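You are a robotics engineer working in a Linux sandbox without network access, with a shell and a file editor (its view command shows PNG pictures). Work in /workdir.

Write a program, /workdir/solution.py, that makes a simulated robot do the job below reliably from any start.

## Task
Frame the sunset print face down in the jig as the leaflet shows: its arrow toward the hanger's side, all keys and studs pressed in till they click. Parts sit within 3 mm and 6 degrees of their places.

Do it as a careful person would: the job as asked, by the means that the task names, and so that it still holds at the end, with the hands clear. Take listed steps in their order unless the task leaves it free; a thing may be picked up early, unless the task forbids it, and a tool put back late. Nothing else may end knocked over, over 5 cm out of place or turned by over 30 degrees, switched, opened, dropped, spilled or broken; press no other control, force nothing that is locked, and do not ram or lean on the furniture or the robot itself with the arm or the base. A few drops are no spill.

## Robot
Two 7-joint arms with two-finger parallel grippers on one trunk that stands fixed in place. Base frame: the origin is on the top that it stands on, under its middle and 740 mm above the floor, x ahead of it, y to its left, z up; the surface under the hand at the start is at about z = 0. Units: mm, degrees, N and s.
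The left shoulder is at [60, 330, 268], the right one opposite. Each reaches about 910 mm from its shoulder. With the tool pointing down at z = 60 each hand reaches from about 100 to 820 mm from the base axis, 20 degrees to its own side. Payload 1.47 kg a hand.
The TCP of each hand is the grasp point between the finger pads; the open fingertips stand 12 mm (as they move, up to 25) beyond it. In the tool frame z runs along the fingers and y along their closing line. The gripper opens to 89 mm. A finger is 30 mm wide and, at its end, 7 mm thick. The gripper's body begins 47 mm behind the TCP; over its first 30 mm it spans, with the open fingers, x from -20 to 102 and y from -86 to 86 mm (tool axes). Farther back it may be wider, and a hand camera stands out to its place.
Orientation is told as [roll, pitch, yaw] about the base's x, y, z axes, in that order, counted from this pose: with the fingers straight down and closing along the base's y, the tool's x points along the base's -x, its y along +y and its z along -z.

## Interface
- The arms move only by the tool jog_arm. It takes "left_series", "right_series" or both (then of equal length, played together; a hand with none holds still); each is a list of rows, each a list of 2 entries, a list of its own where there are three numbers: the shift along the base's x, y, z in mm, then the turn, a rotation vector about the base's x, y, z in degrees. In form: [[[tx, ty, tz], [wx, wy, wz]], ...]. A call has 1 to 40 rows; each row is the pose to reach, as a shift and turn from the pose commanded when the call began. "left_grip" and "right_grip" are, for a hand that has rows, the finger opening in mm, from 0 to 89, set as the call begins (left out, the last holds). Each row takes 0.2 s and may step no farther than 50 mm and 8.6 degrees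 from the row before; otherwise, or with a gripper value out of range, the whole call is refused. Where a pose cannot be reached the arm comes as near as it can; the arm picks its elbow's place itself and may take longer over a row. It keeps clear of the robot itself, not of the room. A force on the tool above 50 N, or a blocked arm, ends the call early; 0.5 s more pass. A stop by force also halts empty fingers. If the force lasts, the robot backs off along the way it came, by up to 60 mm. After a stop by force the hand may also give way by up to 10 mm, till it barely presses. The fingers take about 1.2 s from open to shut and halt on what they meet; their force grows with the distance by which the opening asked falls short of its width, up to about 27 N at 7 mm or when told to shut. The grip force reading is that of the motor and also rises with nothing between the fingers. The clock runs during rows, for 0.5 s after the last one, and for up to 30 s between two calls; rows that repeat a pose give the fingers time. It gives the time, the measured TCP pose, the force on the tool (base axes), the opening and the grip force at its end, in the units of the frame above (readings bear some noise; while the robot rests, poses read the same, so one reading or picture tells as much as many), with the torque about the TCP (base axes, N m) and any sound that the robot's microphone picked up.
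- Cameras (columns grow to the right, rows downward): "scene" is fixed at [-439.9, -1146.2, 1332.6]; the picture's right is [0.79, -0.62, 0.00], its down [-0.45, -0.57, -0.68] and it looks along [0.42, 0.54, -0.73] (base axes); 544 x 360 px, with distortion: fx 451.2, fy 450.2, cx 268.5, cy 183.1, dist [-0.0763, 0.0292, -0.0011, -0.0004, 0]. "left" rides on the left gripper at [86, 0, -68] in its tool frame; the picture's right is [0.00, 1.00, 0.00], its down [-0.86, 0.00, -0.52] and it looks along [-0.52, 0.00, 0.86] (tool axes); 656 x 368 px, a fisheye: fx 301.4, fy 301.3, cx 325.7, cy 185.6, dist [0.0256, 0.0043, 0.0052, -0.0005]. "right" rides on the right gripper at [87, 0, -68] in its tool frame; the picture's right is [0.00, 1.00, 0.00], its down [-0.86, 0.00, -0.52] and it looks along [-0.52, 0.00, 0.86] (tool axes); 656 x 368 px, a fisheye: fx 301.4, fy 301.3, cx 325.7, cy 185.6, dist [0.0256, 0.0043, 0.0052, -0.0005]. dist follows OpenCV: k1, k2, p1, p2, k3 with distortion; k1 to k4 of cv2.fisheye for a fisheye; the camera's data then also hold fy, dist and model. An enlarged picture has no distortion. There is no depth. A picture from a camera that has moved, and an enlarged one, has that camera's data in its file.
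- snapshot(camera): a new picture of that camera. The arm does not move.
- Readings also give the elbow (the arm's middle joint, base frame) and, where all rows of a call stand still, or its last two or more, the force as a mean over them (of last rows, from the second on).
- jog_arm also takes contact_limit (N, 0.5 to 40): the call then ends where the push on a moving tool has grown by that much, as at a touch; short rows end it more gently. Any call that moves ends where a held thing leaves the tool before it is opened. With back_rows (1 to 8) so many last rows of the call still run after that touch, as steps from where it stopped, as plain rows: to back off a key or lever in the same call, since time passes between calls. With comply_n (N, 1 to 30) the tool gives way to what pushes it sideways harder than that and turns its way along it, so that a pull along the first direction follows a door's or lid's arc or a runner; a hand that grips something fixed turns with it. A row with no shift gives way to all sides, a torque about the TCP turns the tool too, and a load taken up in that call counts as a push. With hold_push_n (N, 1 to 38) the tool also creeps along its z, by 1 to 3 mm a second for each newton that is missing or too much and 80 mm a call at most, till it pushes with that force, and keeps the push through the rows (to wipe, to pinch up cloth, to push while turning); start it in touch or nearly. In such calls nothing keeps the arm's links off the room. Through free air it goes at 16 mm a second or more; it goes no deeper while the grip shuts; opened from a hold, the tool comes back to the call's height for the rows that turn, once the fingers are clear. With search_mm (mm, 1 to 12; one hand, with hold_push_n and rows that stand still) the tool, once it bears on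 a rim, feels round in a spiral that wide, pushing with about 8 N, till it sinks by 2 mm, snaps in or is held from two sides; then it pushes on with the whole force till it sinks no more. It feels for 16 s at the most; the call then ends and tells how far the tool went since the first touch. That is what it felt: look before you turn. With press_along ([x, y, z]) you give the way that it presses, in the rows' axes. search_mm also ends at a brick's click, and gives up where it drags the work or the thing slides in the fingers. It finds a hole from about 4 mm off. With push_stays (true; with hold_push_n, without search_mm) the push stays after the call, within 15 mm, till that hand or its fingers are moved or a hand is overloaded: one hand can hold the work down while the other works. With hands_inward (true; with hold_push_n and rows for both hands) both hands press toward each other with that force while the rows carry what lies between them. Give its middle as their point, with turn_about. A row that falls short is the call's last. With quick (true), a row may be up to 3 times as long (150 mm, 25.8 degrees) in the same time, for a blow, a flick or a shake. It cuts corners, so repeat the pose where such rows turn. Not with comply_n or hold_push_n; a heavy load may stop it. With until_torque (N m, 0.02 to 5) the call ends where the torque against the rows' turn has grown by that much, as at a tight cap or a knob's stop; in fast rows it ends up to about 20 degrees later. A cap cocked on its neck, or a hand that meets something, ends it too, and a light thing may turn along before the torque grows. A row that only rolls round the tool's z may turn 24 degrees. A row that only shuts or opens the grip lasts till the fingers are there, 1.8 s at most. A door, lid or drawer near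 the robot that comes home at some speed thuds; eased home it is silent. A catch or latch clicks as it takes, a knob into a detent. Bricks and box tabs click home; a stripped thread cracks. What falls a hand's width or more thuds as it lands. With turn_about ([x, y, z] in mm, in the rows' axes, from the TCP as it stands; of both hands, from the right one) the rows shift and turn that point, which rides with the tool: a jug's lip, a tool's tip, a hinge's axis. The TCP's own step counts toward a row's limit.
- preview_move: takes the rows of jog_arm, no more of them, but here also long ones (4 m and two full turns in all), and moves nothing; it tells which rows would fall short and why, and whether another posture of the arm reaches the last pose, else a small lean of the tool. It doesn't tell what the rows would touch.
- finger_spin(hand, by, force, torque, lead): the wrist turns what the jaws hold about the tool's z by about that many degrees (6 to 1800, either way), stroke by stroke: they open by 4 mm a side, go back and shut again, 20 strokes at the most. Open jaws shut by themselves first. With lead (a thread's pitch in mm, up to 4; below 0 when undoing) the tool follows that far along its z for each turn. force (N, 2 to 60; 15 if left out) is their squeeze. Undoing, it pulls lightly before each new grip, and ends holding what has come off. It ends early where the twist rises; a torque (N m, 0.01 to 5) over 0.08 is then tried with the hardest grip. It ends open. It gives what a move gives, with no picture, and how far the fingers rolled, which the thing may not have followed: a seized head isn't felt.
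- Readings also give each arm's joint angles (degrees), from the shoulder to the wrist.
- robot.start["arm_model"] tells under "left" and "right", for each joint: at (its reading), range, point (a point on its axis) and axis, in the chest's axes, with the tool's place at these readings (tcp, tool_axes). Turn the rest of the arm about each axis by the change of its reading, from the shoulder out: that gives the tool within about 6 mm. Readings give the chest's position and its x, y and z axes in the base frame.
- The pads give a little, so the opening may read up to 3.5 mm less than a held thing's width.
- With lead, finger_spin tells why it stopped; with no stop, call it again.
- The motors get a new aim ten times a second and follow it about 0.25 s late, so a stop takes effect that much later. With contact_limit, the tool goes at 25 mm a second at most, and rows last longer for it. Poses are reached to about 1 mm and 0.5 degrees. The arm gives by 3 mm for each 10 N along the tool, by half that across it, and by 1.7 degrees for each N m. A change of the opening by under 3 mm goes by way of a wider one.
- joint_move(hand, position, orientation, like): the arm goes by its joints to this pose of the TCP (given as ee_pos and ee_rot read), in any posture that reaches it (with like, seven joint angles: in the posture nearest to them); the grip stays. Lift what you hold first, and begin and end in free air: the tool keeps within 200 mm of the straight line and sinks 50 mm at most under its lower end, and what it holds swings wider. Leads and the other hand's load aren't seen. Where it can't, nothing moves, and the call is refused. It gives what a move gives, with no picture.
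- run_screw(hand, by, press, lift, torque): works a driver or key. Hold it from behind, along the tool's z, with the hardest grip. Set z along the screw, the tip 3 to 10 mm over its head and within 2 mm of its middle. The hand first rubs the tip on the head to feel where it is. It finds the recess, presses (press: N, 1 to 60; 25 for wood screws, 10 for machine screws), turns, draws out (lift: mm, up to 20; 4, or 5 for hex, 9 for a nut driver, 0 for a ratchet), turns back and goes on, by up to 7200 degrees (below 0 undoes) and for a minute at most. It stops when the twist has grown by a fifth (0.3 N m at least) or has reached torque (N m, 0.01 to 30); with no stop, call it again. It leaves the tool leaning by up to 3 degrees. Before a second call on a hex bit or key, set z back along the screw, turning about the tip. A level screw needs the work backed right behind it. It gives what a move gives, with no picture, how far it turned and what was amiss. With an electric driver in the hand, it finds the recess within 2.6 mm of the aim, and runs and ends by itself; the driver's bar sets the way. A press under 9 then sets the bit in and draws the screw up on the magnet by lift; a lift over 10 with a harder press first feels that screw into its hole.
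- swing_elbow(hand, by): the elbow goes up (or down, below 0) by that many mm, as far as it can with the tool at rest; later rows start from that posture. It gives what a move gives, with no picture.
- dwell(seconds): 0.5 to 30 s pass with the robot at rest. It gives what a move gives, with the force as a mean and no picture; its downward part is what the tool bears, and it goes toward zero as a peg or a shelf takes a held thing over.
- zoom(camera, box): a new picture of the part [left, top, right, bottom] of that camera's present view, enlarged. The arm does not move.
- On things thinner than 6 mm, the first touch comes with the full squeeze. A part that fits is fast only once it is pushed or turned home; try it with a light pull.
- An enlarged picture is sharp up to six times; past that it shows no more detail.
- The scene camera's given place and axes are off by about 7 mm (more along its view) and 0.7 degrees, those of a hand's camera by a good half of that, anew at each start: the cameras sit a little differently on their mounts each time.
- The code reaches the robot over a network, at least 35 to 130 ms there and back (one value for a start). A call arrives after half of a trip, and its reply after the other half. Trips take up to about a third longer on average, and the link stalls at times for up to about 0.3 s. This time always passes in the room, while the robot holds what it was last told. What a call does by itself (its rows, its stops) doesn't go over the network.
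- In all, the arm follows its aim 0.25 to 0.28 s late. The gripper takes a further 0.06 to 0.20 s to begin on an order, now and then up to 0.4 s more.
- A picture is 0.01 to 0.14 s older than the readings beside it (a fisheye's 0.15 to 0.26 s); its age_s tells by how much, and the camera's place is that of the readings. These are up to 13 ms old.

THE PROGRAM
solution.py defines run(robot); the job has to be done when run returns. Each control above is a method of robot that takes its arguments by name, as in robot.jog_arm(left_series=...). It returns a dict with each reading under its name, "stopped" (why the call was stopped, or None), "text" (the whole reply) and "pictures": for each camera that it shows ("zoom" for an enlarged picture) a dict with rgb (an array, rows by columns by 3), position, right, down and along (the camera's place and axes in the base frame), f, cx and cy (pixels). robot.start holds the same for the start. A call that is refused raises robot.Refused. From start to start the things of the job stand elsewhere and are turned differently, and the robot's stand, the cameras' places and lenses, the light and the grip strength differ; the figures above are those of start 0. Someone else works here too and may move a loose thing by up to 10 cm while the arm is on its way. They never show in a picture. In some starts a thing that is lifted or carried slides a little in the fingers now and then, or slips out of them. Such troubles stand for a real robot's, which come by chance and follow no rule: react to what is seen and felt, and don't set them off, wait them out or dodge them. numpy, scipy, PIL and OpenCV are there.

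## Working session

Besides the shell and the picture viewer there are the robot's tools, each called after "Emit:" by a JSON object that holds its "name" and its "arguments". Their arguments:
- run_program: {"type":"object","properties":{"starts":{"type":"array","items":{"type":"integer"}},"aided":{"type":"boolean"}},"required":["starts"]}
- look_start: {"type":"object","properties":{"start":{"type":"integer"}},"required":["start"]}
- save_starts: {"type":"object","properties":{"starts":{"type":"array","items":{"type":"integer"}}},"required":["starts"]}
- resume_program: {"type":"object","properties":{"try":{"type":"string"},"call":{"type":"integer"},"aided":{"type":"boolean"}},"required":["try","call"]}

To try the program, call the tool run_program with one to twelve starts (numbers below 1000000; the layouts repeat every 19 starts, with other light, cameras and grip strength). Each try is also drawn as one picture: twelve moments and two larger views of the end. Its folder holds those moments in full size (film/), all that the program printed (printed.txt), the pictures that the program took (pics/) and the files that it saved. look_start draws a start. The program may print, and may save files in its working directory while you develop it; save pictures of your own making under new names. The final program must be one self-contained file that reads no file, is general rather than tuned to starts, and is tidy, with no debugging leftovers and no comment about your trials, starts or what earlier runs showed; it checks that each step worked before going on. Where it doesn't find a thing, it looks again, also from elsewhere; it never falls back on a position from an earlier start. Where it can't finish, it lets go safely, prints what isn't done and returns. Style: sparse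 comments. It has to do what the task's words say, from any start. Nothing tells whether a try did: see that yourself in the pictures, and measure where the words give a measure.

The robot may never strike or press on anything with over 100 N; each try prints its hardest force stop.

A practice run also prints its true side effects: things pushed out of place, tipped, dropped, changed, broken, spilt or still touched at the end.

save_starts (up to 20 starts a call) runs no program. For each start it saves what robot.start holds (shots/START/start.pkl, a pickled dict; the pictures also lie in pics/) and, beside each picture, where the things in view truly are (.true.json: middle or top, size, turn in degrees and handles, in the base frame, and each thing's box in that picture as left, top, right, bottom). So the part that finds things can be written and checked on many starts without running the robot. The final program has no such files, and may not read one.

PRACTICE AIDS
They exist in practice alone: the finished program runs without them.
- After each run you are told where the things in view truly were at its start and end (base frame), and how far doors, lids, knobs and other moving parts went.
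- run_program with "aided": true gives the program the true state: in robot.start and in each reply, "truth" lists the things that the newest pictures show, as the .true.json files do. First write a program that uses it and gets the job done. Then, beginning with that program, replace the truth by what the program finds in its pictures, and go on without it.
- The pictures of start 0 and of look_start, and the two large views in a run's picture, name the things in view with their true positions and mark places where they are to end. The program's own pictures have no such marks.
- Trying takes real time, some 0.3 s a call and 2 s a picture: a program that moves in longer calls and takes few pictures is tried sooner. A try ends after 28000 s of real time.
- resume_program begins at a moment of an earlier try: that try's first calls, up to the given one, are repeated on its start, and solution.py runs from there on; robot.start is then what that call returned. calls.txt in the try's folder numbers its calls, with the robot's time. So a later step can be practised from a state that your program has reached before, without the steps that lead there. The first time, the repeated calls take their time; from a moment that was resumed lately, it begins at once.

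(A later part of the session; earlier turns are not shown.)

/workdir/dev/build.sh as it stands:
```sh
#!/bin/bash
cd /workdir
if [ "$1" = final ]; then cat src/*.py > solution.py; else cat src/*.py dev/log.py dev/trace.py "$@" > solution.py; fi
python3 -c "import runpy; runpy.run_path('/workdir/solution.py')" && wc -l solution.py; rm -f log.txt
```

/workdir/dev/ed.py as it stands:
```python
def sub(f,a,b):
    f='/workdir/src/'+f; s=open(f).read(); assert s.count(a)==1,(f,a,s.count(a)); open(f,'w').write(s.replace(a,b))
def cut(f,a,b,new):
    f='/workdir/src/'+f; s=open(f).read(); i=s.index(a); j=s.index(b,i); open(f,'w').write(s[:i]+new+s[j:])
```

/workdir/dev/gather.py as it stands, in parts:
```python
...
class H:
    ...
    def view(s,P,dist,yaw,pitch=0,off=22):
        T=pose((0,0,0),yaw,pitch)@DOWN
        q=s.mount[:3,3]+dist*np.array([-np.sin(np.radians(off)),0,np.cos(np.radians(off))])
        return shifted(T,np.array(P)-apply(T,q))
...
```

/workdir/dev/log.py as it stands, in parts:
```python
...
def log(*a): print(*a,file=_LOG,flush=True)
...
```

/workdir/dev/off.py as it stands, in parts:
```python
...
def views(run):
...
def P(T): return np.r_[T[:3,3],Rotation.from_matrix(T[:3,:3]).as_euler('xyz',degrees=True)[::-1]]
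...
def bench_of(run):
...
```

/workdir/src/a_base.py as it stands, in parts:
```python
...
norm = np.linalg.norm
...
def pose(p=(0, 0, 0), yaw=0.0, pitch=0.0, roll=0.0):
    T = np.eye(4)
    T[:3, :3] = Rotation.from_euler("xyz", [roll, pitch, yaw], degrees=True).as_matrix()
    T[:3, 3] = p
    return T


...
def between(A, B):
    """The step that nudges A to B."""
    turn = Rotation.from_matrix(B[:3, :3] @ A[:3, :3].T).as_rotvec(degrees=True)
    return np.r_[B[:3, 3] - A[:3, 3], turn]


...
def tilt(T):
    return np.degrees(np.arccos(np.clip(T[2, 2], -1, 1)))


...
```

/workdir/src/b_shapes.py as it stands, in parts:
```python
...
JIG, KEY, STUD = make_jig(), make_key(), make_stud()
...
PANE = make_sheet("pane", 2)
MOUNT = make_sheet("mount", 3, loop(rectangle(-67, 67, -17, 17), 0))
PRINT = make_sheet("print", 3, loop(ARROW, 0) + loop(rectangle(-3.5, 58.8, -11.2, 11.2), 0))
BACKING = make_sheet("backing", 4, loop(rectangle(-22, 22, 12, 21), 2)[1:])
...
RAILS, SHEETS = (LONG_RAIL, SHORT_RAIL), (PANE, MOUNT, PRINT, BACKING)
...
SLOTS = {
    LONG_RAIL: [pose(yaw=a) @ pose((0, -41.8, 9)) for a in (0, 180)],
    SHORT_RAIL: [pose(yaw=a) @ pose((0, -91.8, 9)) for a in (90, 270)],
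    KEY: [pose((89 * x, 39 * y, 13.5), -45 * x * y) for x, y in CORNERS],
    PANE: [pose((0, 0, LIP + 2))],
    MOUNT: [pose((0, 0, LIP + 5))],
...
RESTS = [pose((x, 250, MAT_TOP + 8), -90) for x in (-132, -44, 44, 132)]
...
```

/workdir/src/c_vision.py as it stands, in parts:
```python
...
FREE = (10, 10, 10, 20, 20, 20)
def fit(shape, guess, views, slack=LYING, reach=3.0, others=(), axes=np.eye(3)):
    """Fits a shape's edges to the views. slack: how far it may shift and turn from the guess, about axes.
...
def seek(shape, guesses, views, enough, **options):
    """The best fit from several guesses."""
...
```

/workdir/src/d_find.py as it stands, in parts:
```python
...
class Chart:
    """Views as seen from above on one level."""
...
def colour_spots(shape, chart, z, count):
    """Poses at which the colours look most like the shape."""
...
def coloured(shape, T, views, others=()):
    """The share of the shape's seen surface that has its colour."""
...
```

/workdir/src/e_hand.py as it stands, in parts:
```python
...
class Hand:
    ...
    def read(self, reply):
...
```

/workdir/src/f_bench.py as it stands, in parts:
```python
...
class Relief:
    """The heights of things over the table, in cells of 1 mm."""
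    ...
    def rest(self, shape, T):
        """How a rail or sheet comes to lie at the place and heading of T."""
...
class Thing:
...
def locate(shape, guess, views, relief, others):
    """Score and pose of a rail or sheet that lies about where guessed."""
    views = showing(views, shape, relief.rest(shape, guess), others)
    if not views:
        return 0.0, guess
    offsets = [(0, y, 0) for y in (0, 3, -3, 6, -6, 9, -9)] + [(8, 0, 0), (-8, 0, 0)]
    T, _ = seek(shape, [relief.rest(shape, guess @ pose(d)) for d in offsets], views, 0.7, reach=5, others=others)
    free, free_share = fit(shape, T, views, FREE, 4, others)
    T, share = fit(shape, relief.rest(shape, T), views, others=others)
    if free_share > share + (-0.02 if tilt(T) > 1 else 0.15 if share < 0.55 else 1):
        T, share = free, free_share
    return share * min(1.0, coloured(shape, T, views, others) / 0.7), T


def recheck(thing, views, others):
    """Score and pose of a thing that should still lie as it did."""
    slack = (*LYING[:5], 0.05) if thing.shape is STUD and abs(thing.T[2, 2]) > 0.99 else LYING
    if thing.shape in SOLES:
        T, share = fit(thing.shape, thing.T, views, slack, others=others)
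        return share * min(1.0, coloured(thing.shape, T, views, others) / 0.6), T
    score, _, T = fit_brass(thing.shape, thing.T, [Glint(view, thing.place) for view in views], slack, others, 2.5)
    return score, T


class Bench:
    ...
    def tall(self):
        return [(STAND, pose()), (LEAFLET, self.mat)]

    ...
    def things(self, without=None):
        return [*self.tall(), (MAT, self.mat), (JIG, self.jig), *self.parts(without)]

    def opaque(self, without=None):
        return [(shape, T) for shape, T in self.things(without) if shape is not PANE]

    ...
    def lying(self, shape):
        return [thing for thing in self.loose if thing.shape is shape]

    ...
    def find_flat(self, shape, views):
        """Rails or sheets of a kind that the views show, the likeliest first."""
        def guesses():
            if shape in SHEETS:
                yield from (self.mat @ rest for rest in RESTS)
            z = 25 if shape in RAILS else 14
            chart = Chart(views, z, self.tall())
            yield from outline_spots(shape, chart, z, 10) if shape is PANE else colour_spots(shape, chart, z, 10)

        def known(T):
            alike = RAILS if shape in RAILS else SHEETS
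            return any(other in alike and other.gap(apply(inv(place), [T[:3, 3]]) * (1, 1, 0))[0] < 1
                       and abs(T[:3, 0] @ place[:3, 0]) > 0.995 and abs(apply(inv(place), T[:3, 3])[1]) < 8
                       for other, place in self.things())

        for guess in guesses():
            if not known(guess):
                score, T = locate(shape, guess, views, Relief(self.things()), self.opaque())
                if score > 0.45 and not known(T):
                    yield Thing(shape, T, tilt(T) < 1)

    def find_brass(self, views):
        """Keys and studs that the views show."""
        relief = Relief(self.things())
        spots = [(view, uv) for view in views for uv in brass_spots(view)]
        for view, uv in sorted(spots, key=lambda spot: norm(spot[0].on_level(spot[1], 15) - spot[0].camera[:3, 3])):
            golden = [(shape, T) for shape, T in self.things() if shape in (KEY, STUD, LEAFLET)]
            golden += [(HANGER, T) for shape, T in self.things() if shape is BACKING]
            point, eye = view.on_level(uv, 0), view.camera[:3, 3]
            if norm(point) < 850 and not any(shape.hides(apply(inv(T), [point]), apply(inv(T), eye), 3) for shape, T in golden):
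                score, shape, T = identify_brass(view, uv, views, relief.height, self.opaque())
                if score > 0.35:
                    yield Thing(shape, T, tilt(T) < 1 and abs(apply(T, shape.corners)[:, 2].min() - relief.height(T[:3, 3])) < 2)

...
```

```bash
cd /workdir && cat > /tmp/e.py <<'E'
exec(open('/workdir/dev/ed.py').read())
cut('f_bench.py','    offsets = [(0, y, 0)','    T, share = fit(shape, relief.rest(shape, T)','''    if shape is PANE:
        T, lines = guess, [view.glass for view in views]
        for reach in (14, 14, 8):
            T, _ = fit(shape, T, lines, (30,) * 6, reach, others)
    else:
        offsets = [(0, y, 0) for y in (0, 3, -3, 6, -6, 9, -9)] + [(8, 0, 0), (-8, 0, 0)]
        T, _ = seek(shape, [relief.rest(shape, guess @ pose(d)) for d in offsets], views, 0.7, reach=5, others=others)
    free, free_share = fit(shape, T, views, FREE, 4, others)
''')
cut('f_bench.py','        def guesses():','        def known(T)','''        def batches():
            if shape in SHEETS:
                yield from ([self.mat @ rest] for rest in RESTS)
            for levels, count in [((12, 26, 40), 3)] if shape in SHEETS else [((25,), 5), ((25, 50), 8)]:
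                yield [T for z in levels for T in colour_spots(shape, Chart(views, z, self.tall()), z, count)]

''')
cut('f_bench.py','        for guess in guesses():','    def find_brass','''        for guesses in batches():
            relief = Relief(self.things())
            found = [locate(shape, guess, views, relief, self.opaque()) for guess in guesses if not known(guess)]
            for score, T in sorted(found, key=lambda pair: -pair[0]):
                if score > 0.45 and not known(T):
                    yield Thing(shape, T, tilt(T) < 1)

''')
E
python3 /tmp/e.py; cat > /tmp/t6.py <<'E'
exec(open('dev/off.py').read())
import time
b=bench_of('017_start113'); V=views('017_start113')
b.mat=pose((347,65,0)); b.jig=pose((411.7,65.3,21),-90)
b.loose=[t for t in b.loose if t.shape in (MOUNT,PRINT,BACKING,STUD)]; b.fitted=[(s,T) for s in (*RAILS,KEY) for T in SLOTS[s]]
_l=locate
def locate(*a):
    r=_l(*a)
    if r[0]>0.2: print('    ',P(a[1]).round(),P(r[1]).round(1),round(r[0],2))
    return r
for ids in ((57,58),(60,61),(57,),(58,),(62,63)):
    vs=[V[i] for i in ids]; t=time.time()
    f=next(b.find_flat(PANE,vs),None); print(ids,f and P(f.T),round(time.time()-t,1))
E
OMP_NUM_THREADS=1 python3 /tmp/t6.py
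```

```text
     [340. 184.  12.  84.   0.   0.] [359.8 178.5  39.2  90.8  11.3  -6.1] 0.84
     [338. 164.  12.  84.   0.   0.] [359.8 178.5  39.2  90.8  11.3  -6.1] 0.85
     [350. 176.  26.  84.   0.   0.] [359.8 178.5  39.2  90.8  11.3  -6.1] 0.84
     [352. 196.  26.  84.   0.   0.] [359.8 178.5  39.2  90.8  11.3  -6.1] 0.84
     [346. 156.  26.  84.   0.   0.] [359.8 178.5  39.2  90.8  11.3  -6.1] 0.84
     [358. 164.  40.  84.   0.   0.] [359.8 178.5  39.2  90.8  11.3  -6.1] 0.84
     [360. 184.  40.  84.   0.   0.] [359.8 178.5  39.2  90.8  11.3  -6.1] 0.85
     [362. 204.  40.  84.   0.   0.] [359.6 200.9  36.   90.8   9.7  -3.6] 0.38
(57, 58) [359.75 178.5   39.2   90.79  11.27  -6.05] 12.7
     [350. 184.  12.  88.   0.   0.] [359.9 178.4  37.4  91.4  12.1  -5.3] 0.76
     [350. 208.  12.  88.   0.   0.] [358.7 226.1  27.2  91.4  11.9  -5.5] 0.53
     [348. 160.  12.  88.   0.   0.] [359.9 178.4  37.4  91.4  12.1  -5.3] 0.77
     [354. 174.  26.  88.   0.   0.] [359.9 178.4  37.4  91.4  12.1  -5.3] 0.76
     [352. 154.  26.  88.   0.   0.] [359.9 178.4  37.4  91.4  12.1  -5.3] 0.77
     [354. 196.  26.  88.   0.   0.] [359.9 178.4  37.4  91.4  12.1  -5.3] 0.77
     [360. 172.  40.  88.   0.   0.] [359.9 178.4  37.4  91.4  12.1  -5.3] 0.76
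     [358. 152.  40.  88.   0.   0.] [359.9 178.4  37.3  91.4  12.1  -5.3] 0.77
     [360. 194.  40.  88.   0.   0.] [359.8 178.2  36.9  91.4  12.1  -4.5] 0.76
(60, 61) [359.87 178.38  37.35  91.43  12.09  -5.27] 11.7
     [496.  26.  12.  88.   0.   0.] [494.9  22.8  16.   80.    9.3  -6.6] 0.3
     [490.  18.  26.  88.   0.   0.] [484.6   5.4  34.2  80.9  10.   -2.3] 0.25
     [538.   0.  40.  88.   0.   0.] [542.    0.1  42.   82.8   4.4 -29.4] 0.46
(57,) [541.99   0.1   41.97  82.76   4.43 -29.38] 7.6
     [340. 184.  12.  84.   0.   0.] [355.2 180.   32.1  91.   10.5  -2.5] 0.78
     [338. 164.  12.  84.   0.   0.] [357.4 179.1  35.2  91.1  11.3  -4.5] 0.86
     [342. 204.  12.  84.   0.   0.] [345.  206.8  13.   82.3  -1.1   0.2] 0.64
     [350. 176.  26.  84.   0.   0.] [359.4 178.8  38.5  90.7  11.   -5.8] 0.94
     [346. 156.  26.  84.   0.   0.] [357.3 179.2  35.1  91.1  11.3  -4.5] 0.86
     [352. 196.  26.  84.   0.   0.] [358.9 179.1  37.7  90.5  10.8  -5.6] 0.92
     [360. 180.  40.  84.   0.   0.] [359.6 178.8  38.6  90.9  11.1  -5.7] 0.9
     [358. 160.  40.  84.   0.   0.] [357.3 179.1  35.2  91.6  11.3  -3.4] 0.79
     [362. 200.  40.  84.   0.   0.] [344.7 213.5  11.4  87.8   7.8   3.4] 0.87
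(58,) [359.42 178.81  38.5   90.71  11.01  -5.79] 8.7
(62, 63) None 5.2
```

```bash
cd /workdir && cat > /tmp/t7.py <<'E'
exec(open('dev/off.py').read())
import time,re
for run in sys.argv[1:]:
    old=bench_of(run); os.remove(f'/tmp/bench_{run}.pk'); t=time.time(); b=bench_of(run); t=time.time()-t
    d=[min((norm(between(o.T,n.T)[:3]) for n in b.lying(o.shape)),default=99) for o in old.loose]
    V=views(run); sv=[V[i] for i in range(8)]
    out=[]
    for l in open(f'runs/{run}/log.txt'):
        m=re.match(r'=recheck <pane .*?> \[(.*?)\] -> \[(\S+) \[(.*?)\]',l)
        if m and len(out)<4:
            p=np.array(m[3].split(),float); T=pose(p[:3],*p[3:]); vs=[V[int(x[1:])] for x in m[1].split()]
            out.append((m[1],m[2],round(float(coloured(PANE,T,vs)),2)))
    print(run,len(old.loose),len(b.loose),round(max(d),1),round(t),out,flush=True)
E
export OMP_NUM_THREADS=1; (python3 /tmp/t7.py 017_start96 017_start97 017_start99 017_start101 017_start102 017_start95 > /tmp/o1 2>&1 &  python3 /tmp/t7.py 017_start103 017_start104 017_start106 017_start107 015_start10 015_start15 > /tmp/o2 2>&1; wait); cat /tmp/o1 /tmp/o2
```

```text
017_start96 16 16 0.1 29 [('v51', '0.68', 0.61), ('v52', '0.75', 0.78)]
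017_start97 16 16 0.0 27 [('v56', '0.84', 0.89), ('v57', '0.62', 0.61)]
017_start99 16 16 0.6 25 [('v50', '0.79', 0.44), ('v51', '0.75', 0.34)]
017_start101 16 16 27.1 27 [('v54', '0.58', 0.82), ('v55', '0.64', 0.86)]
017_start102 16 16 0.0 22 [('v46', '0.63', 0.84), ('v47', '0.71', 0.83)]
017_start95 14 14 0.0 63 []
017_start103 15 15 0.0 34 [('v60', '0.81', 0.62), ('v67', '0.96', 0.86), ('v74', '0.73', 0.7), ('v75', '0.75', 0.8)]
017_start104 16 16 0.0 27 [('v54', '0.90', 0.52), ('v55', '0.76', 0.62)]
017_start106 16 16 0.0 25 [('v50', '0.69', 0.7), ('v51', '0.70', 0.84)]
017_start107 15 15 0.0 32 [('v46', '0.74', 0.6), ('v47', '0.79', 0.73)]
015_start10 15 15 0.0 31 [('v54', '0.71', 0.52), ('v55', '0.73', 0.53)]
015_start15 16 16 0.0 29 [('v23', '0.99', 1.0), ('v54', '0.60', 0.82), ('v55', '0.91', 0.87)]
```

```bash
cd /workdir && cat > /tmp/e.py <<'E'
exec(open('/workdir/dev/ed.py').read())
sub('f_bench.py','coloured(thing.shape, T, views, others) / 0.6)','coloured(thing.shape, T, views, others) / (0.3 if thing.shape is PANE else 0.6))')
E
python3 /tmp/e.py; cat > /tmp/t8.py <<'E'
exec(open('dev/off.py').read())
for r in sys.argv[1:]:
  b=bench_of(r); print(r,P(b.jig))
  for t in b.loose: print('  ',t.shape.name,P(t.T).round(1),t.sure)
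E
python3 /tmp/t8.py 017_start101; grep -m1 '=review' runs/017_start101/log.txt; grep -n "=recheck <\(long\|short\)" runs/017_start101/log.txt | head -12 | cut -c1-170
```

```text
017_start101 [411.6  115.04  21.01 -90.    -0.01   0.  ]
   backing [390.8 365.   20.9 -90.1  -0.    0. ] True
   print [214.6 365.1  19.9 -90.   -0.    0. ] True
   mount [479.  364.5  20.  -90.1  -0.    0. ] True
   pane [302.9 365.   18.9 -89.2  -0.    0. ] True
   long rail [ 163.8 -222.7   14.    91.8   -0.3  -25.4] False
   long rail [175.6 145.9  17.9 -90.2  -0.    0. ] True
   short rail [441.7 -76.6  18.1  -0.2  -0.   -0. ] True
   short rail [ 454.8 -190.1   18.1   92.3    0.    -0. ] True
   key [303.7 232.4  15.4  61.6   0.    0. ] True
   stud [ 403.5 -116.2   23.    -3.5    0.     0. ] True
   stud [ 272.  -163.1   23.     5.9    0.    -0. ] True
   stud [ 502.7 -184.3   15.5  176.2   -0.   180. ] False
   key [296.7  61.1  15.4   1.7   0.    0. ] True
   stud [ 231.8 -293.1   14.     1.2   -0.     0. ] True
   key [294.8 -32.   15.4  -2.4   0.    0. ] True
   key [121.2  15.6   6.4 148.9  -0.    0. ] True
=review [v0 v1 v2 v3 v4 v5 v6 v7] -> [<backing [390.8 365. 20.9 -90.1 -0. 0. ] s1 f0> <print [214.6 365.1 19.9 -90. -0. 0. ] s1 f0> <mount [479. 364.5 20. -90.1 -0. 0. ] s1 f0> <pane [302.9 365.3 18.9 -89.7 -0. 0. ] s1 f0> <long rail [ 163.8 -222.7 14. 91.8 -0.3 -25.4] s0 f0> <long rail [ 172.5 -234.6 36.7 -88.3 -0.4 29.9] s0 f0> <short rail [ 454.8 -190.1 18.1 92.3 0. -0. ] s1 f0> <short rail [441.7 -76.6 18.1 -0.2 -0. -0. ] s1 f0> <key [303.7 232.4 15.4 61.6 0. 0. ] s1 f0> <stud [ 403.5 -116.2 23. -3.5 0. 0. ] s1 f0> <stud [ 272. -163.1 23. 5.9 0. -0. ] s1 f0> <stud [ 502.7 -184.3 15.5 176.2 -0. 180. ] s0 f0> <key [296.7 61.1 15.4 1.7 0. 0. ] s1 f0> <stud [ 231.8 -293.1 14. 1.2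 -0. 0. ] s1 f0> <key [294.8 -32. 15.4 -2.4 0. 0. ] s1 f0> <key [121.2 15.6 6.4 148.9 -0. 0. ] s1 f0>]
49:=recheck <long rail [ 172.5 -234.6 36.7 -88.3 -0.4 29.9] s0 f0> [v17 v16] -> [0.14 [ 172.67 -236.73 36.74 -88.69 -0.43 29.9 ]]
70:=recheck <long rail [ 164.8 -222.4 15.6 91.9 -0. -26. ] s1 f1> [v18] -> [0.85 [ 164.83 -222.85 15.64 91.92 -0.05 -26.02]]
80:=recheck <long rail [ 164.8 -222.9 15.6 91.9 -0. -26. ] s1 f1> [v19] -> [0.84 [ 164.86 -222.81 15.63 92.13 -0.05 -26.02]]
106:=recheck <long rail [370.1 114.9 30. -90. 0. -0. ] s1 f0> [v21] -> [0.99 [369.34 114.44 29.98 -90. 0.02 -0.02]]
132:=recheck <long rail [175.1 146.3 17.9 -90.2 -0. 0. ] s1 f1> [v30] -> [0.95 [175.45 146.16 17.91 -90.43 -0.02 0. ]]
145:=recheck <long rail [175.4 146.2 17.9 -90.4 -0. 0. ] s1 f1> [v31] -> [0.85 [174.79 145.89 17.89 -90.34 -0.04 -0. ]]
170:=recheck <long rail [454.1 114.9 30. 89.9 0. -0. ] s1 f0> [v33] -> [0.98 [453.98 114.72 30.01 89.89 0.03 -0.01]]
178:=recheck <short rail [441.7 -76.9 18. -0.3 -0. -0. ] s1 f1> [v34] -> [0.97 [441.52 -77.22 18.02 -0.05 -0.03 -0.01]]
193:=recheck <short rail [441.5 -77.2 18. -0.1 -0. -0. ] s1 f1> [v35] -> [0.97 [441.95 -76.88 18. -0.19 -0.03 -0.02]]
229:=recheck <short rail [411.8 22.9 30. -0.1 -0. -0. ] s1 f0> [v37] -> [0.97 [411.25 22.53 30.04 -0.17 -0. -0.03]]
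237:=recheck <short rail [ 455. -190.6 18.1 92.1 0. -0. ] s1 f1> [v38] -> [0.88 [ 454.8 -190.21 18.09 92.02 0.02 -0.02]]
246:=recheck <short rail [ 454.8 -190.2 18.1 92. 0. -0. ] s1 f1> [v39] -> [0.79 [ 454.83 -190.3 18.08 92.07 0.02 -0.02]]
```

```bash
cd /workdir && dev/build.sh
```

```text
1805 solution.py
```

Emit:
{"name": "run_program", "arguments": {"starts": [114,117,119,127,128,131,116,122,113]}}

```text
start 114: the program ran to its end; ended at 1200 s after 530 calls; force stops 0; side effects: none; picture: runs/018_start114/film.png
truly, at the start (base frame, mm): framing jig middle [412.0, -85.0, 19.0], turned -90.0 degrees; long mitred rail middle [272.0, -85.0, 18.0], turned -90.0 degrees; short mitred rail middle [528.0, -437.0, 16.0], turned -160.0 degrees; long mitred rail middle [207.0, -85.0, 18.0], turned -90.0 degrees; short mitred rail middle [442.0, -345.0, 18.0], turned 0.0 degrees; narrow pane middle [303.0, 165.0, 18.0], turned -90.0 degrees; window mount middle [479.0, 165.0, 18.0], turned -90.0 degrees; sunset print middle [215.0, 165.0, 19.0], turned -90.0 degrees; frame backing middle [391.0, 165.0, 20.0], turned -90.0 degrees; butterfly key middle [191.0, -424.0, 16.0], turned 67.0 degrees; butterfly key middle [179.0, -299.0, 16.0], turned -171.0 degrees; butterfly key middle [34.0, -205.0, 7.0], turned 172.0 degrees; butterfly key middle [386.0, -296.0, 16.0], turned -55.0 degrees; press stud middle [140.0, -420.0, 10.0], turned 144.0 degrees; press stud middle [357.0, -357.0, 19.0], turned 102.0 degrees; press stud middle [191.0, -256.0, 19.0], turned -7.0 degrees
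truly, at the end (base frame, mm): framing jig middle [412.0, -85.0, 19.0], turned -90.0 degrees; long mitred rail middle [372.0, -85.0, 30.0], turned -90.0 degrees; short mitred rail middle [412.0, 5.0, 30.0], turned 180.0 degrees; long mitred rail middle [452.0, -85.0, 30.0], turned 90.0 degrees; short mitred rail middle [413.0, -175.0, 30.0], turned 0.0 degrees; narrow pane middle [413.0, -101.0, 35.0], turned -90.0 degrees; window mount middle [479.0, 165.0, 18.0], turned -90.0 degrees; sunset print middle [215.0, 165.0, 19.0], turned -90.0 degrees; frame backing middle [391.0, 165.0, 20.0], turned -90.0 degrees; butterfly key middle [373.0, 4.0, 35.0], turned -180.0 degrees; butterfly key middle [373.0, -174.0, 35.0], turned -90.0 degrees; butterfly key middle [452.0, -174.0, 35.0], turned 0.0 degrees; butterfly key middle [451.0, 4.0, 35.0], turned -90.0 degrees; press stud middle [140.0, -420.0, 10.0], turned 144.0 degrees; press stud middle [357.0, -357.0, 19.0], turned 102.0 degrees; press stud middle [191.0, -256.0, 19.0], turned -6.0 degrees
Looking again: the pane is not seated.
Looking again: the fingers did not close on the pane.
Not done: pane, mount, print, backing, stud, stud, stud, stud. Stopped at the first of these, as no way was found to take the pane.

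start 117: the program ran to its end; ended at 1058 s after 630 calls; force stops 0; side effects: none; picture: runs/018_start117/film.png
truly, at the start (base frame, mm): framing jig middle [412.0, 115.0, 19.0], turned -90.0 degrees; long mitred rail middle [272.0, 115.0, 18.0], turned -90.0 degrees; short mitred rail middle [442.0, -74.0, 18.0], turned 0.0 degrees; long mitred rail middle [207.0, 115.0, 18.0], turned -90.0 degrees; short mitred rail middle [436.0, -153.0, 18.0], turned 161.0 degrees; narrow pane middle [303.0, 365.0, 18.0], turned -90.0 degrees; window mount middle [479.0, 365.0, 18.0], turned -90.0 degrees; sunset print middle [215.0, 365.0, 19.0], turned -90.0 degrees; frame backing middle [391.0, 365.0, 20.0], turned -90.0 degrees; butterfly key middle [117.0, 13.0, 7.0], turned -63.0 degrees; butterfly key middle [125.0, -86.0, 7.0], turned -168.0 degrees; butterfly key middle [248.0, -274.0, 7.0], turned 5.0 degrees; butterfly key middle [101.0, -142.0, 7.0], turned 69.0 degrees; press stud middle [296.0, -278.0, 10.0], turned 41.0 degrees; press stud middle [158.0, 167.0, 10.0], turned -60.0 degrees; press stud middle [174.0, -232.0, 19.0], turned 51.0 degrees
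truly, at the end (base frame, mm): framing jig middle [412.0, 115.0, 19.0], turned -90.0 degrees; long mitred rail middle [373.0, 115.0, 30.0], turned -90.0 degrees; short mitred rail middle [412.0, 26.0, 30.0], turned 0.0 degrees; long mitred rail middle [452.0, 115.0, 30.0], turned 90.0 degrees; short mitred rail middle [412.0, 205.0, 30.0], turned -180.0 degrees; narrow pane middle [412.0, 115.0, 27.0], turned 90.0 degrees; window mount middle [412.0, 115.0, 30.0], turned 90.0 degrees; sunset print middle [413.0, 115.0, 33.0], turned -90.0 degrees; frame backing middle [412.0, 116.0, 37.0], turned -90.0 degrees; butterfly key middle [373.0, 204.0, 35.0], turned -1.0 degrees; butterfly key middle [451.0, 204.0, 35.0], turned -90.0 degrees; butterfly key middle [373.0, 26.0, 35.0], turned 90.0 degrees; butterfly key middle [451.0, 26.0, 35.0], turned 180.0 degrees; press stud middle [377.0, 70.0, 39.0], turned 41.0 degrees; press stud middle [377.0, 160.0, 39.0], turned 28.0 degrees; press stud middle [447.0, 160.0, 39.0], turned 140.0 degrees
Looking again: a part slipped out of the fingers.
Looking again: the stud is not as it was.
The print is framed.

start 119: the program ran to its end; ended at 1324 s after 705 calls; force stops 0; side effects: none; picture: runs/018_start119/film.png
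truly, at the start (base frame, mm): framing jig middle [412.0, 215.0, 19.0], turned -90.0 degrees; long mitred rail middle [272.0, 215.0, 18.0], turned -90.0 degrees; short mitred rail middle [442.0, 26.0, 18.0], turned 0.0 degrees; long mitred rail middle [275.0, -176.0, 15.0], turned 73.0 degrees; short mitred rail middle [442.0, -44.0, 18.0], turned 0.0 degrees; narrow pane middle [303.0, 465.0, 18.0], turned -90.0 degrees; window mount middle [479.0, 465.0, 18.0], turned -90.0 degrees; sunset print middle [215.0, 465.0, 19.0], turned -90.0 degrees; frame backing middle [391.0, 465.0, 20.0], turned -90.0 degrees; butterfly key middle [537.0, -84.0, 7.0], turned 53.0 degrees; butterfly key middle [110.0, -168.0, 7.0], turned -32.0 degrees; butterfly key middle [435.0, -112.0, 16.0], turned 85.0 degrees; butterfly key middle [373.0, -105.0, 16.0], turned 175.0 degrees; press stud middle [187.0, 64.0, 19.0], turned -144.0 degrees; press stud middle [132.0, 88.0, 10.0], turned 52.0 degrees; press stud middle [118.0, -3.0, 10.0], turned -130.0 degrees
truly, at the end (base frame, mm): framing jig middle [412.0, 215.0, 19.0], turned -90.0 degrees; long mitred rail middle [373.0, 216.0, 30.0], turned -90.0 degrees; short mitred rail middle [412.0, 126.0, 30.0], turned 0.0 degrees; long mitred rail middle [452.0, 216.0, 30.0], turned 90.0 degrees; short mitred rail middle [412.0, 305.0, 30.0], turned -180.0 degrees; narrow pane middle [412.0, 215.0, 27.0], turned 90.0 degrees; window mount middle [412.0, 215.0, 30.0], turned 90.0 degrees; sunset print middle [413.0, 216.0, 33.0], turned -90.0 degrees; frame backing middle [413.0, 215.0, 37.0], turned -90.0 degrees; butterfly key middle [373.0, 127.0, 35.0], turned 91.0 degrees; butterfly key middle [451.0, 305.0, 35.0], turned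 91.0 degrees; butterfly key middle [451.0, 126.0, 35.0], turned -180.0 degrees; butterfly key middle [373.0, 305.0, 35.0], turned -180.0 degrees; press stud middle [447.0, 261.0, 39.0], turned -51.0 degrees; press stud middle [377.0, 261.0, 39.0], turned 142.0 degrees; press stud middle [447.0, 171.0, 39.0], turned -38.0 degrees
Looking again: a part slipped out of the fingers.
Looking again: the short rail is not as it was.
Looking again: a part slipped out of the fingers.
Looking again: a part slipped out of the fingers.
Looking again: a part slipped out of the fingers.
The print is framed.

start 127: the program ran to its end; ended at 717 s after 1132 calls; force stops 0; side effects: none; picture: runs/018_start127/film.png
truly, at the start (base frame, mm): framing jig middle [412.0, 65.0, 19.0], turned -90.0 degrees; long mitred rail middle [115.0, 162.0, 9.0], turned -98.0 degrees; short mitred rail middle [442.0, -124.0, 18.0], turned 0.0 degrees; long mitred rail middle [207.0, 65.0, 18.0], turned -90.0 degrees; short mitred rail middle [477.0, -218.0, 18.0], turned -97.0 degrees; narrow pane middle [303.0, 315.0, 18.0], turned -90.0 degrees; window mount middle [479.0, 315.0, 18.0], turned -90.0 degrees; sunset print middle [215.0, 315.0, 19.0], turned -90.0 degrees; frame backing middle [391.0, 315.0, 20.0], turned -90.0 degrees; butterfly key middle [173.0, -299.0, 7.0], turned -148.0 degrees; butterfly key middle [266.0, -145.0, 16.0], turned 163.0 degrees; butterfly key middle [66.0, -90.0, 7.0], turned 116.0 degrees; butterfly key middle [191.0, -82.0, 16.0], turned -36.0 degrees; press stud middle [175.0, -237.0, 19.0], turned -158.0 degrees; press stud middle [418.0, -298.0, 10.0], turned 5.0 degrees; press stud middle [338.0, -320.0, 10.0], turned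 -91.0 degrees
truly, at the end (base frame, mm): framing jig middle [412.0, 65.0, 19.0], turned -90.0 degrees; long mitred rail middle [452.0, 65.0, 30.0], turned 90.0 degrees; short mitred rail middle [412.0, -25.0, 30.0], turned 0.0 degrees; long mitred rail middle [372.0, 65.0, 30.0], turned -90.0 degrees; short mitred rail middle [412.0, 155.0, 30.0], turned -180.0 degrees; narrow pane middle [303.0, 315.0, 18.0], turned -90.0 degrees; window mount middle [479.0, 315.0, 18.0], turned -90.0 degrees; sunset print middle [215.0, 315.0, 19.0], turned -90.0 degrees; frame backing middle [391.0, 315.0, 20.0], turned -90.0 degrees; butterfly key middle [173.0, -299.0, 7.0], turned -148.0 degrees; butterfly key middle [373.0, 154.0, 35.0], turned 180.0 degrees; butterfly key middle [451.0, -24.0, 35.0], turned -180.0 degrees; butterfly key middle [373.0, -24.0, 35.0], turned -90.0 degrees; press stud middle [175.0, -237.0, 19.0], turned -158.0 degrees; press stud middle [418.0, -298.0, 10.0], turned 5.0 degrees; press stud middle [338.0, -320.0, 10.0], turned -91.0 degrees
e to look from.
Looking again: there is no place to look from.
Looking again: there is no place to look from.
Looking again: there is no place to look from.
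Looking again: there is no place to look from.
Looking again: there is no place to look from.
Looking again: there is no place to look from.
Looking again: there is no place to look from.
Looking again: there is no place to look from.
Looking again: there is no place to look from.
Looking again: there is no place to look from.
Looking again: there is no place to look from.
Looking again: there is no place to look from.
Looking again: there is no place to look from.
Looking again: there is no place to look from.
Looking again: there is no place to look from.
Looking again: there is no place to look from.
Looking again: there is no place to look from.
Looking again: there is no place to look from.
Looking again: there is no place to look from.
Looking again: there is no place to look from.
Looking again: there is no place to look from.
Looking again: there is no place to look from.
Looking again: there is no place to look from.
Looking again: there is no place to look from.
Looking again: there is no place to look from.
Looking again: there is no place to look from.
Looking again: there is no place to look from.
Looking again: there is no place to look from.
Looking again: there is no place to look from.
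Looking again: there is no place to look from.
Looking again: there is no place to look from.
Looking again: there is no place to look from.
Looking again: there is no place to look from.
Looking again: there is no place to look from.
Looking again: there is no place to look from.
Looking again: there is no place to look from.
Looking again: there is no place to look from.
Looking again: there is no place to look from.
Looking again: there is no place to look from.
Looking again: there is no place to look from.
Looking again: there is no place to look from.
Looking again: there is no place to look from.
Looking again: there is no place to look from.
Looking again: there is no place to look from.
Looking again: there is no place to look from.
Looking again: there is no place to look from.
Looking again: there is no place to look from.
Looking again: there is no place to look from.
Looking again: there is no place to look from.
Looking again: there is no place to look from.
Not done: key, pane, mount, print, backing, stud, stud, stud, stud. Stopped at the first of these, as it would not go into its place.

start 128: the program ran to its end; ended at 1085 s after 693 calls; force stops 0; side effects: none; picture: runs/018_start128/film.png
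truly, at the start (base frame, mm): framing jig middle [412.0, 115.0, 19.0], turned -90.0 degrees; long mitred rail middle [272.0, 115.0, 18.0], turned -90.0 degrees; short mitred rail middle [365.0, -49.0, 18.0], turned -7.0 degrees; long mitred rail middle [185.0, -2.0, 18.0], turned 92.0 degrees; short mitred rail middle [382.0, -336.0, 9.0], turned 79.0 degrees; narrow pane middle [303.0, 365.0, 18.0], turned -90.0 degrees; window mount middle [479.0, 365.0, 18.0], turned -90.0 degrees; sunset print middle [215.0, 365.0, 19.0], turned -90.0 degrees; frame backing middle [391.0, 365.0, 20.0], turned -90.0 degrees; butterfly key middle [287.0, -271.0, 7.0], turned -19.0 degrees; butterfly key middle [301.0, -132.0, 16.0], turned -118.0 degrees; butterfly key middle [98.0, -36.0, 7.0], turned -90.0 degrees; butterfly key middle [216.0, -298.0, 7.0], turned 6.0 degrees; press stud middle [410.0, -240.0, 10.0], turned -136.0 degrees; press stud middle [107.0, 179.0, 10.0], turned 164.0 degrees; press stud middle [179.0, 134.0, 19.0], turned 38.0 degrees
truly, at the end (base frame, mm): framing jig middle [412.0, 115.0, 19.0], turned -90.0 degrees; long mitred rail middle [373.0, 115.0, 30.0], turned -90.0 degrees; short mitred rail middle [412.0, 25.0, 30.0], turned 0.0 degrees; long mitred rail middle [452.0, 115.0, 30.0], turned 90.0 degrees; short mitred rail middle [412.0, 205.0, 30.0], turned -180.0 degrees; narrow pane middle [412.0, 114.0, 27.0], turned 90.0 degrees; window mount middle [412.0, 115.0, 30.0], turned 90.0 degrees; sunset print middle [412.0, 115.0, 33.0], turned -89.0 degrees; frame backing middle [412.0, 116.0, 37.0], turned -90.0 degrees; butterfly key middle [451.0, 26.0, 35.0], turned 1.0 degrees; butterfly key middle [373.0, 204.0, 35.0], turned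 -1.0 degrees; butterfly key middle [373.0, 26.0, 35.0], turned -90.0 degrees; butterfly key middle [451.0, 204.0, 35.0], turned 90.0 degrees; press stud middle [377.0, 70.0, 39.0], turned -134.0 degrees; press stud middle [377.0, 160.0, 39.0], turned -108.0 degrees; press stud middle [447.0, 160.0, 39.0], turned -151.0 degrees
Looking again: the stud is not as it was.
The print is framed.

start 131: the program ran to its end; ended at 926 s after 593 calls; force stops 0; side effects: none; picture: runs/018_start131/film.png
truly, at the start (base frame, mm): framing jig middle [427.0, 227.0, 19.0], turned 85.0 degrees; long mitred rail middle [272.0, 215.0, 18.0], turned -90.0 degrees; short mitred rail middle [442.0, 25.0, 18.0], turned 0.0 degrees; long mitred rail middle [207.0, 215.0, 18.0], turned -90.0 degrees; short mitred rail middle [446.0, -86.0, 18.0], turned -144.0 degrees; narrow pane middle [303.0, 465.0, 18.0], turned -90.0 degrees; window mount middle [479.0, 465.0, 18.0], turned -90.0 degrees; sunset print middle [215.0, 465.0, 19.0], turned -90.0 degrees; frame backing middle [391.0, 465.0, 20.0], turned -90.0 degrees; butterfly key middle [152.0, -184.0, 7.0], turned -67.0 degrees; butterfly key middle [511.0, -188.0, 7.0], turned -167.0 degrees; butterfly key middle [304.0, -177.0, 7.0], turned 164.0 degrees; butterfly key middle [277.0, -58.0, 16.0], turned -55.0 degrees; press stud middle [288.0, 12.0, 19.0], turned 60.0 degrees; press stud middle [155.0, 170.0, 10.0], turned -171.0 degrees; press stud middle [143.0, 29.0, 10.0], turned -46.0 degrees
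truly, at the end (base frame, mm): framing jig middle [427.0, 227.0, 19.0], turned 85.0 degrees; long mitred rail middle [388.0, 230.0, 30.0], turned -95.0 degrees; short mitred rail middle [420.0, 137.0, 30.0], turned -5.0 degrees; long mitred rail middle [467.0, 223.0, 30.0], turned 85.0 degrees; short mitred rail middle [435.0, 316.0, 30.0], turned 175.0 degrees; narrow pane middle [427.0, 228.0, 27.0], turned -95.0 degrees; window mount middle [427.0, 227.0, 30.0], turned -95.0 degrees; sunset print middle [428.0, 226.0, 33.0], turned -95.0 degrees; frame backing middle [427.0, 226.0, 37.0], turned -95.0 degrees; butterfly key middle [459.0, 135.0, 35.0], turned -6.0 degrees; butterfly key middle [381.0, 141.0, 35.0], turned -95.0 degrees; butterfly key middle [474.0, 312.0, 35.0], turned -96.0 degrees; butterfly key middle [396.0, 319.0, 35.0], turned -4.0 degrees; press stud middle [396.0, 274.0, 39.0], turned 55.0 degrees; press stud middle [388.0, 185.0, 39.0], turned -86.0 degrees; press stud middle [466.0, 269.0, 39.0], turned 40.0 degrees
Looking again: the key is not as it was.
The print is framed.

start 116: the program ran to its end; ended at 1154 s after 762 calls; force stops 0; side effects: none; picture: runs/018_start116/film.png
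truly, at the start (base frame, mm): framing jig middle [372.0, 70.0, 19.0], turned -4.0 degrees; long mitred rail middle [85.0, 149.0, 9.0], turned 99.0 degrees; short mitred rail middle [438.0, -140.0, 18.0], turned 130.0 degrees; long mitred rail middle [207.0, 15.0, 18.0], turned -90.0 degrees; short mitred rail middle [490.0, -254.0, 18.0], turned 173.0 degrees; narrow pane middle [303.0, 265.0, 18.0], turned -90.0 degrees; window mount middle [479.0, 265.0, 18.0], turned -90.0 degrees; sunset print middle [215.0, 265.0, 19.0], turned -90.0 degrees; frame backing middle [391.0, 265.0, 20.0], turned -90.0 degrees; butterfly key middle [253.0, -63.0, 16.0], turned 5.0 degrees; butterfly key middle [181.0, -122.0, 16.0], turned -4.0 degrees; butterfly key middle [109.0, -258.0, 7.0], turned 6.0 degrees; butterfly key middle [459.0, -309.0, 16.0], turned 172.0 degrees; press stud middle [240.0, -401.0, 10.0], turned -174.0 degrees; press stud middle [183.0, -356.0, 10.0], turned -149.0 degrees; press stud middle [139.0, -147.0, 10.0], turned -130.0 degrees
truly, at the end (base frame, mm): framing jig middle [372.0, 70.0, 19.0], turned -4.0 degrees; long mitred rail middle [369.0, 31.0, 30.0], turned -4.0 degrees; short mitred rail middle [282.0, 77.0, 30.0], turned -94.0 degrees; long mitred rail middle [374.0, 110.0, 30.0], turned 176.0 degrees; short mitred rail middle [461.0, 64.0, 30.0], turned 86.0 degrees; narrow pane middle [371.0, 71.0, 27.0], turned -4.0 degrees; window mount middle [372.0, 70.0, 30.0], turned -4.0 degrees; sunset print middle [372.0, 70.0, 33.0], turned -4.0 degrees; frame backing middle [371.0, 71.0, 37.0], turned -4.0 degrees; butterfly key middle [286.0, 116.0, 35.0], turned -3.0 degrees; butterfly key middle [458.0, 25.0, 35.0], turned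 -4.0 degrees; butterfly key middle [463.0, 103.0, 35.0], turned 86.0 degrees; butterfly key middle [280.0, 38.0, 35.0], turned -95.0 degrees; press stud middle [419.0, 102.0, 39.0], turned -50.0 degrees; press stud middle [414.0, 32.0, 39.0], turned -150.0 degrees; press stud middle [324.0, 39.0, 39.0], turned -133.0 degrees
Looking again: the pane is not where it was.
Looking again: the stud is not as it was.
The print is framed.

start 122: the program ran to its end; ended at 1229 s after 739 calls; force stops 0; side effects: none; picture: runs/018_start122/film.png
truly, at the start (base frame, mm): framing jig middle [412.0, 115.0, 19.0], turned -90.0 degrees; long mitred rail middle [272.0, 115.0, 18.0], turned -90.0 degrees; short mitred rail middle [442.0, -74.0, 18.0], turned 0.0 degrees; long mitred rail middle [154.0, 20.0, 14.0], turned -87.0 degrees; short mitred rail middle [478.0, -210.0, 18.0], turned 118.0 degrees; narrow pane middle [303.0, 365.0, 18.0], turned -90.0 degrees; window mount middle [479.0, 365.0, 18.0], turned -90.0 degrees; sunset print middle [215.0, 365.0, 19.0], turned -90.0 degrees; frame backing middle [391.0, 365.0, 20.0], turned -90.0 degrees; butterfly key middle [221.0, -321.0, 7.0], turned 19.0 degrees; butterfly key middle [110.0, 16.0, 7.0], turned -108.0 degrees; butterfly key middle [353.0, -159.0, 16.0], turned -1.0 degrees; butterfly key middle [169.0, -242.0, 11.0], turned 18.0 degrees; press stud middle [127.0, -145.0, 10.0], turned 26.0 degrees; press stud middle [262.0, -108.0, 19.0], turned -63.0 degrees; press stud middle [346.0, -264.0, 10.0], turned 130.0 degrees
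truly, at the end (base frame, mm): framing jig middle [412.0, 115.0, 19.0], turned -90.0 degrees; long mitred rail middle [372.0, 115.0, 30.0], turned -90.0 degrees; short mitred rail middle [412.0, 26.0, 30.0], turned 0.0 degrees; long mitred rail middle [451.0, 116.0, 30.0], turned 90.0 degrees; short mitred rail middle [411.0, 205.0, 30.0], turned -180.0 degrees; narrow pane middle [412.0, 116.0, 27.0], turned 90.0 degrees; window mount middle [412.0, 115.0, 30.0], turned 90.0 degrees; sunset print middle [412.0, 114.0, 33.0], turned -90.0 degrees; frame backing middle [412.0, 115.0, 37.0], turned -90.0 degrees; butterfly key middle [451.0, 26.0, 35.0], turned 1.0 degrees; butterfly key middle [373.0, 26.0, 35.0], turned -89.0 degrees; butterfly key middle [372.0, 204.0, 35.0], turned -1.0 degrees; butterfly key middle [450.0, 205.0, 35.0], turned 91.0 degrees; press stud middle [377.0, 70.0, 39.0], turned -63.0 degrees; press stud middle [377.0, 160.0, 39.0], turned -62.0 degrees; press stud middle [446.0, 161.0, 39.0], turned -45.0 degrees
Looking again: the stud is not as it was.
The print is framed.

start 113: the program ran to its end; ended at 1108 s after 625 calls; force stops 0; side effects: none; picture: runs/018_start113/film.png
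truly, at the start (base frame, mm): framing jig middle [412.0, 65.0, 19.0], turned -90.0 degrees; long mitred rail middle [177.0, 21.0, 18.0], turned -180.0 degrees; short mitred rail middle [442.0, -124.0, 18.0], turned 0.0 degrees; long mitred rail middle [115.0, -141.0, 14.0], turned 140.0 degrees; short mitred rail middle [442.0, -194.0, 18.0], turned 0.0 degrees; narrow pane middle [303.0, 315.0, 18.0], turned -90.0 degrees; window mount middle [479.0, 315.0, 18.0], turned -90.0 degrees; sunset print middle [215.0, 315.0, 19.0], turned -90.0 degrees; frame backing middle [391.0, 315.0, 20.0], turned -90.0 degrees; butterfly key middle [487.0, -336.0, 7.0], turned -54.0 degrees; butterfly key middle [272.0, -196.0, 16.0], turned -17.0 degrees; butterfly key middle [240.0, -329.0, 7.0], turned -168.0 degrees; butterfly key middle [154.0, -256.0, 7.0], turned 65.0 degrees; press stud middle [420.0, -240.0, 19.0], turned -20.0 degrees; press stud middle [526.0, -240.0, 10.0], turned 142.0 degrees; press stud middle [294.0, -312.0, 10.0], turned 141.0 degrees
truly, at the end (base frame, mm): framing jig middle [412.0, 65.0, 19.0], turned -90.0 degrees; long mitred rail middle [372.0, 65.0, 30.0], turned -90.0 degrees; short mitred rail middle [412.0, -24.0, 30.0], turned 0.0 degrees; long mitred rail middle [452.0, 65.0, 30.0], turned 90.0 degrees; short mitred rail middle [413.0, 155.0, 30.0], turned 180.0 degrees; narrow pane middle [413.0, 65.0, 27.0], turned -90.0 degrees; window mount middle [412.0, 43.0, 37.0], turned -90.0 degrees; sunset print middle [215.0, 315.0, 19.0], turned -90.0 degrees; frame backing middle [391.0, 315.0, 20.0], turned -90.0 degrees; butterfly key middle [373.0, -24.0, 35.0], turned -89.0 degrees; butterfly key middle [374.0, 154.0, 35.0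], turned 0.0 degrees; butterfly key middle [451.0, -24.0, 35.0], turned -180.0 degrees; butterfly key middle [452.0, 154.0, 34.0], turned 0.0 degrees; press stud middle [420.0, -240.0, 19.0], turned -20.0 degrees; press stud middle [526.0, -240.0, 10.0], turned 142.0 degrees; press stud middle [294.0, -312.0, 10.0], turned 141.0 degrees
Looking again: a part slipped out of the fingers.
Looking again: the mount is not seated.
Looking again: the mount is not where it was.
Not done: mount, print, backing, stud, stud, stud, stud. Stopped at the first of these, as it was not found on the table.
```

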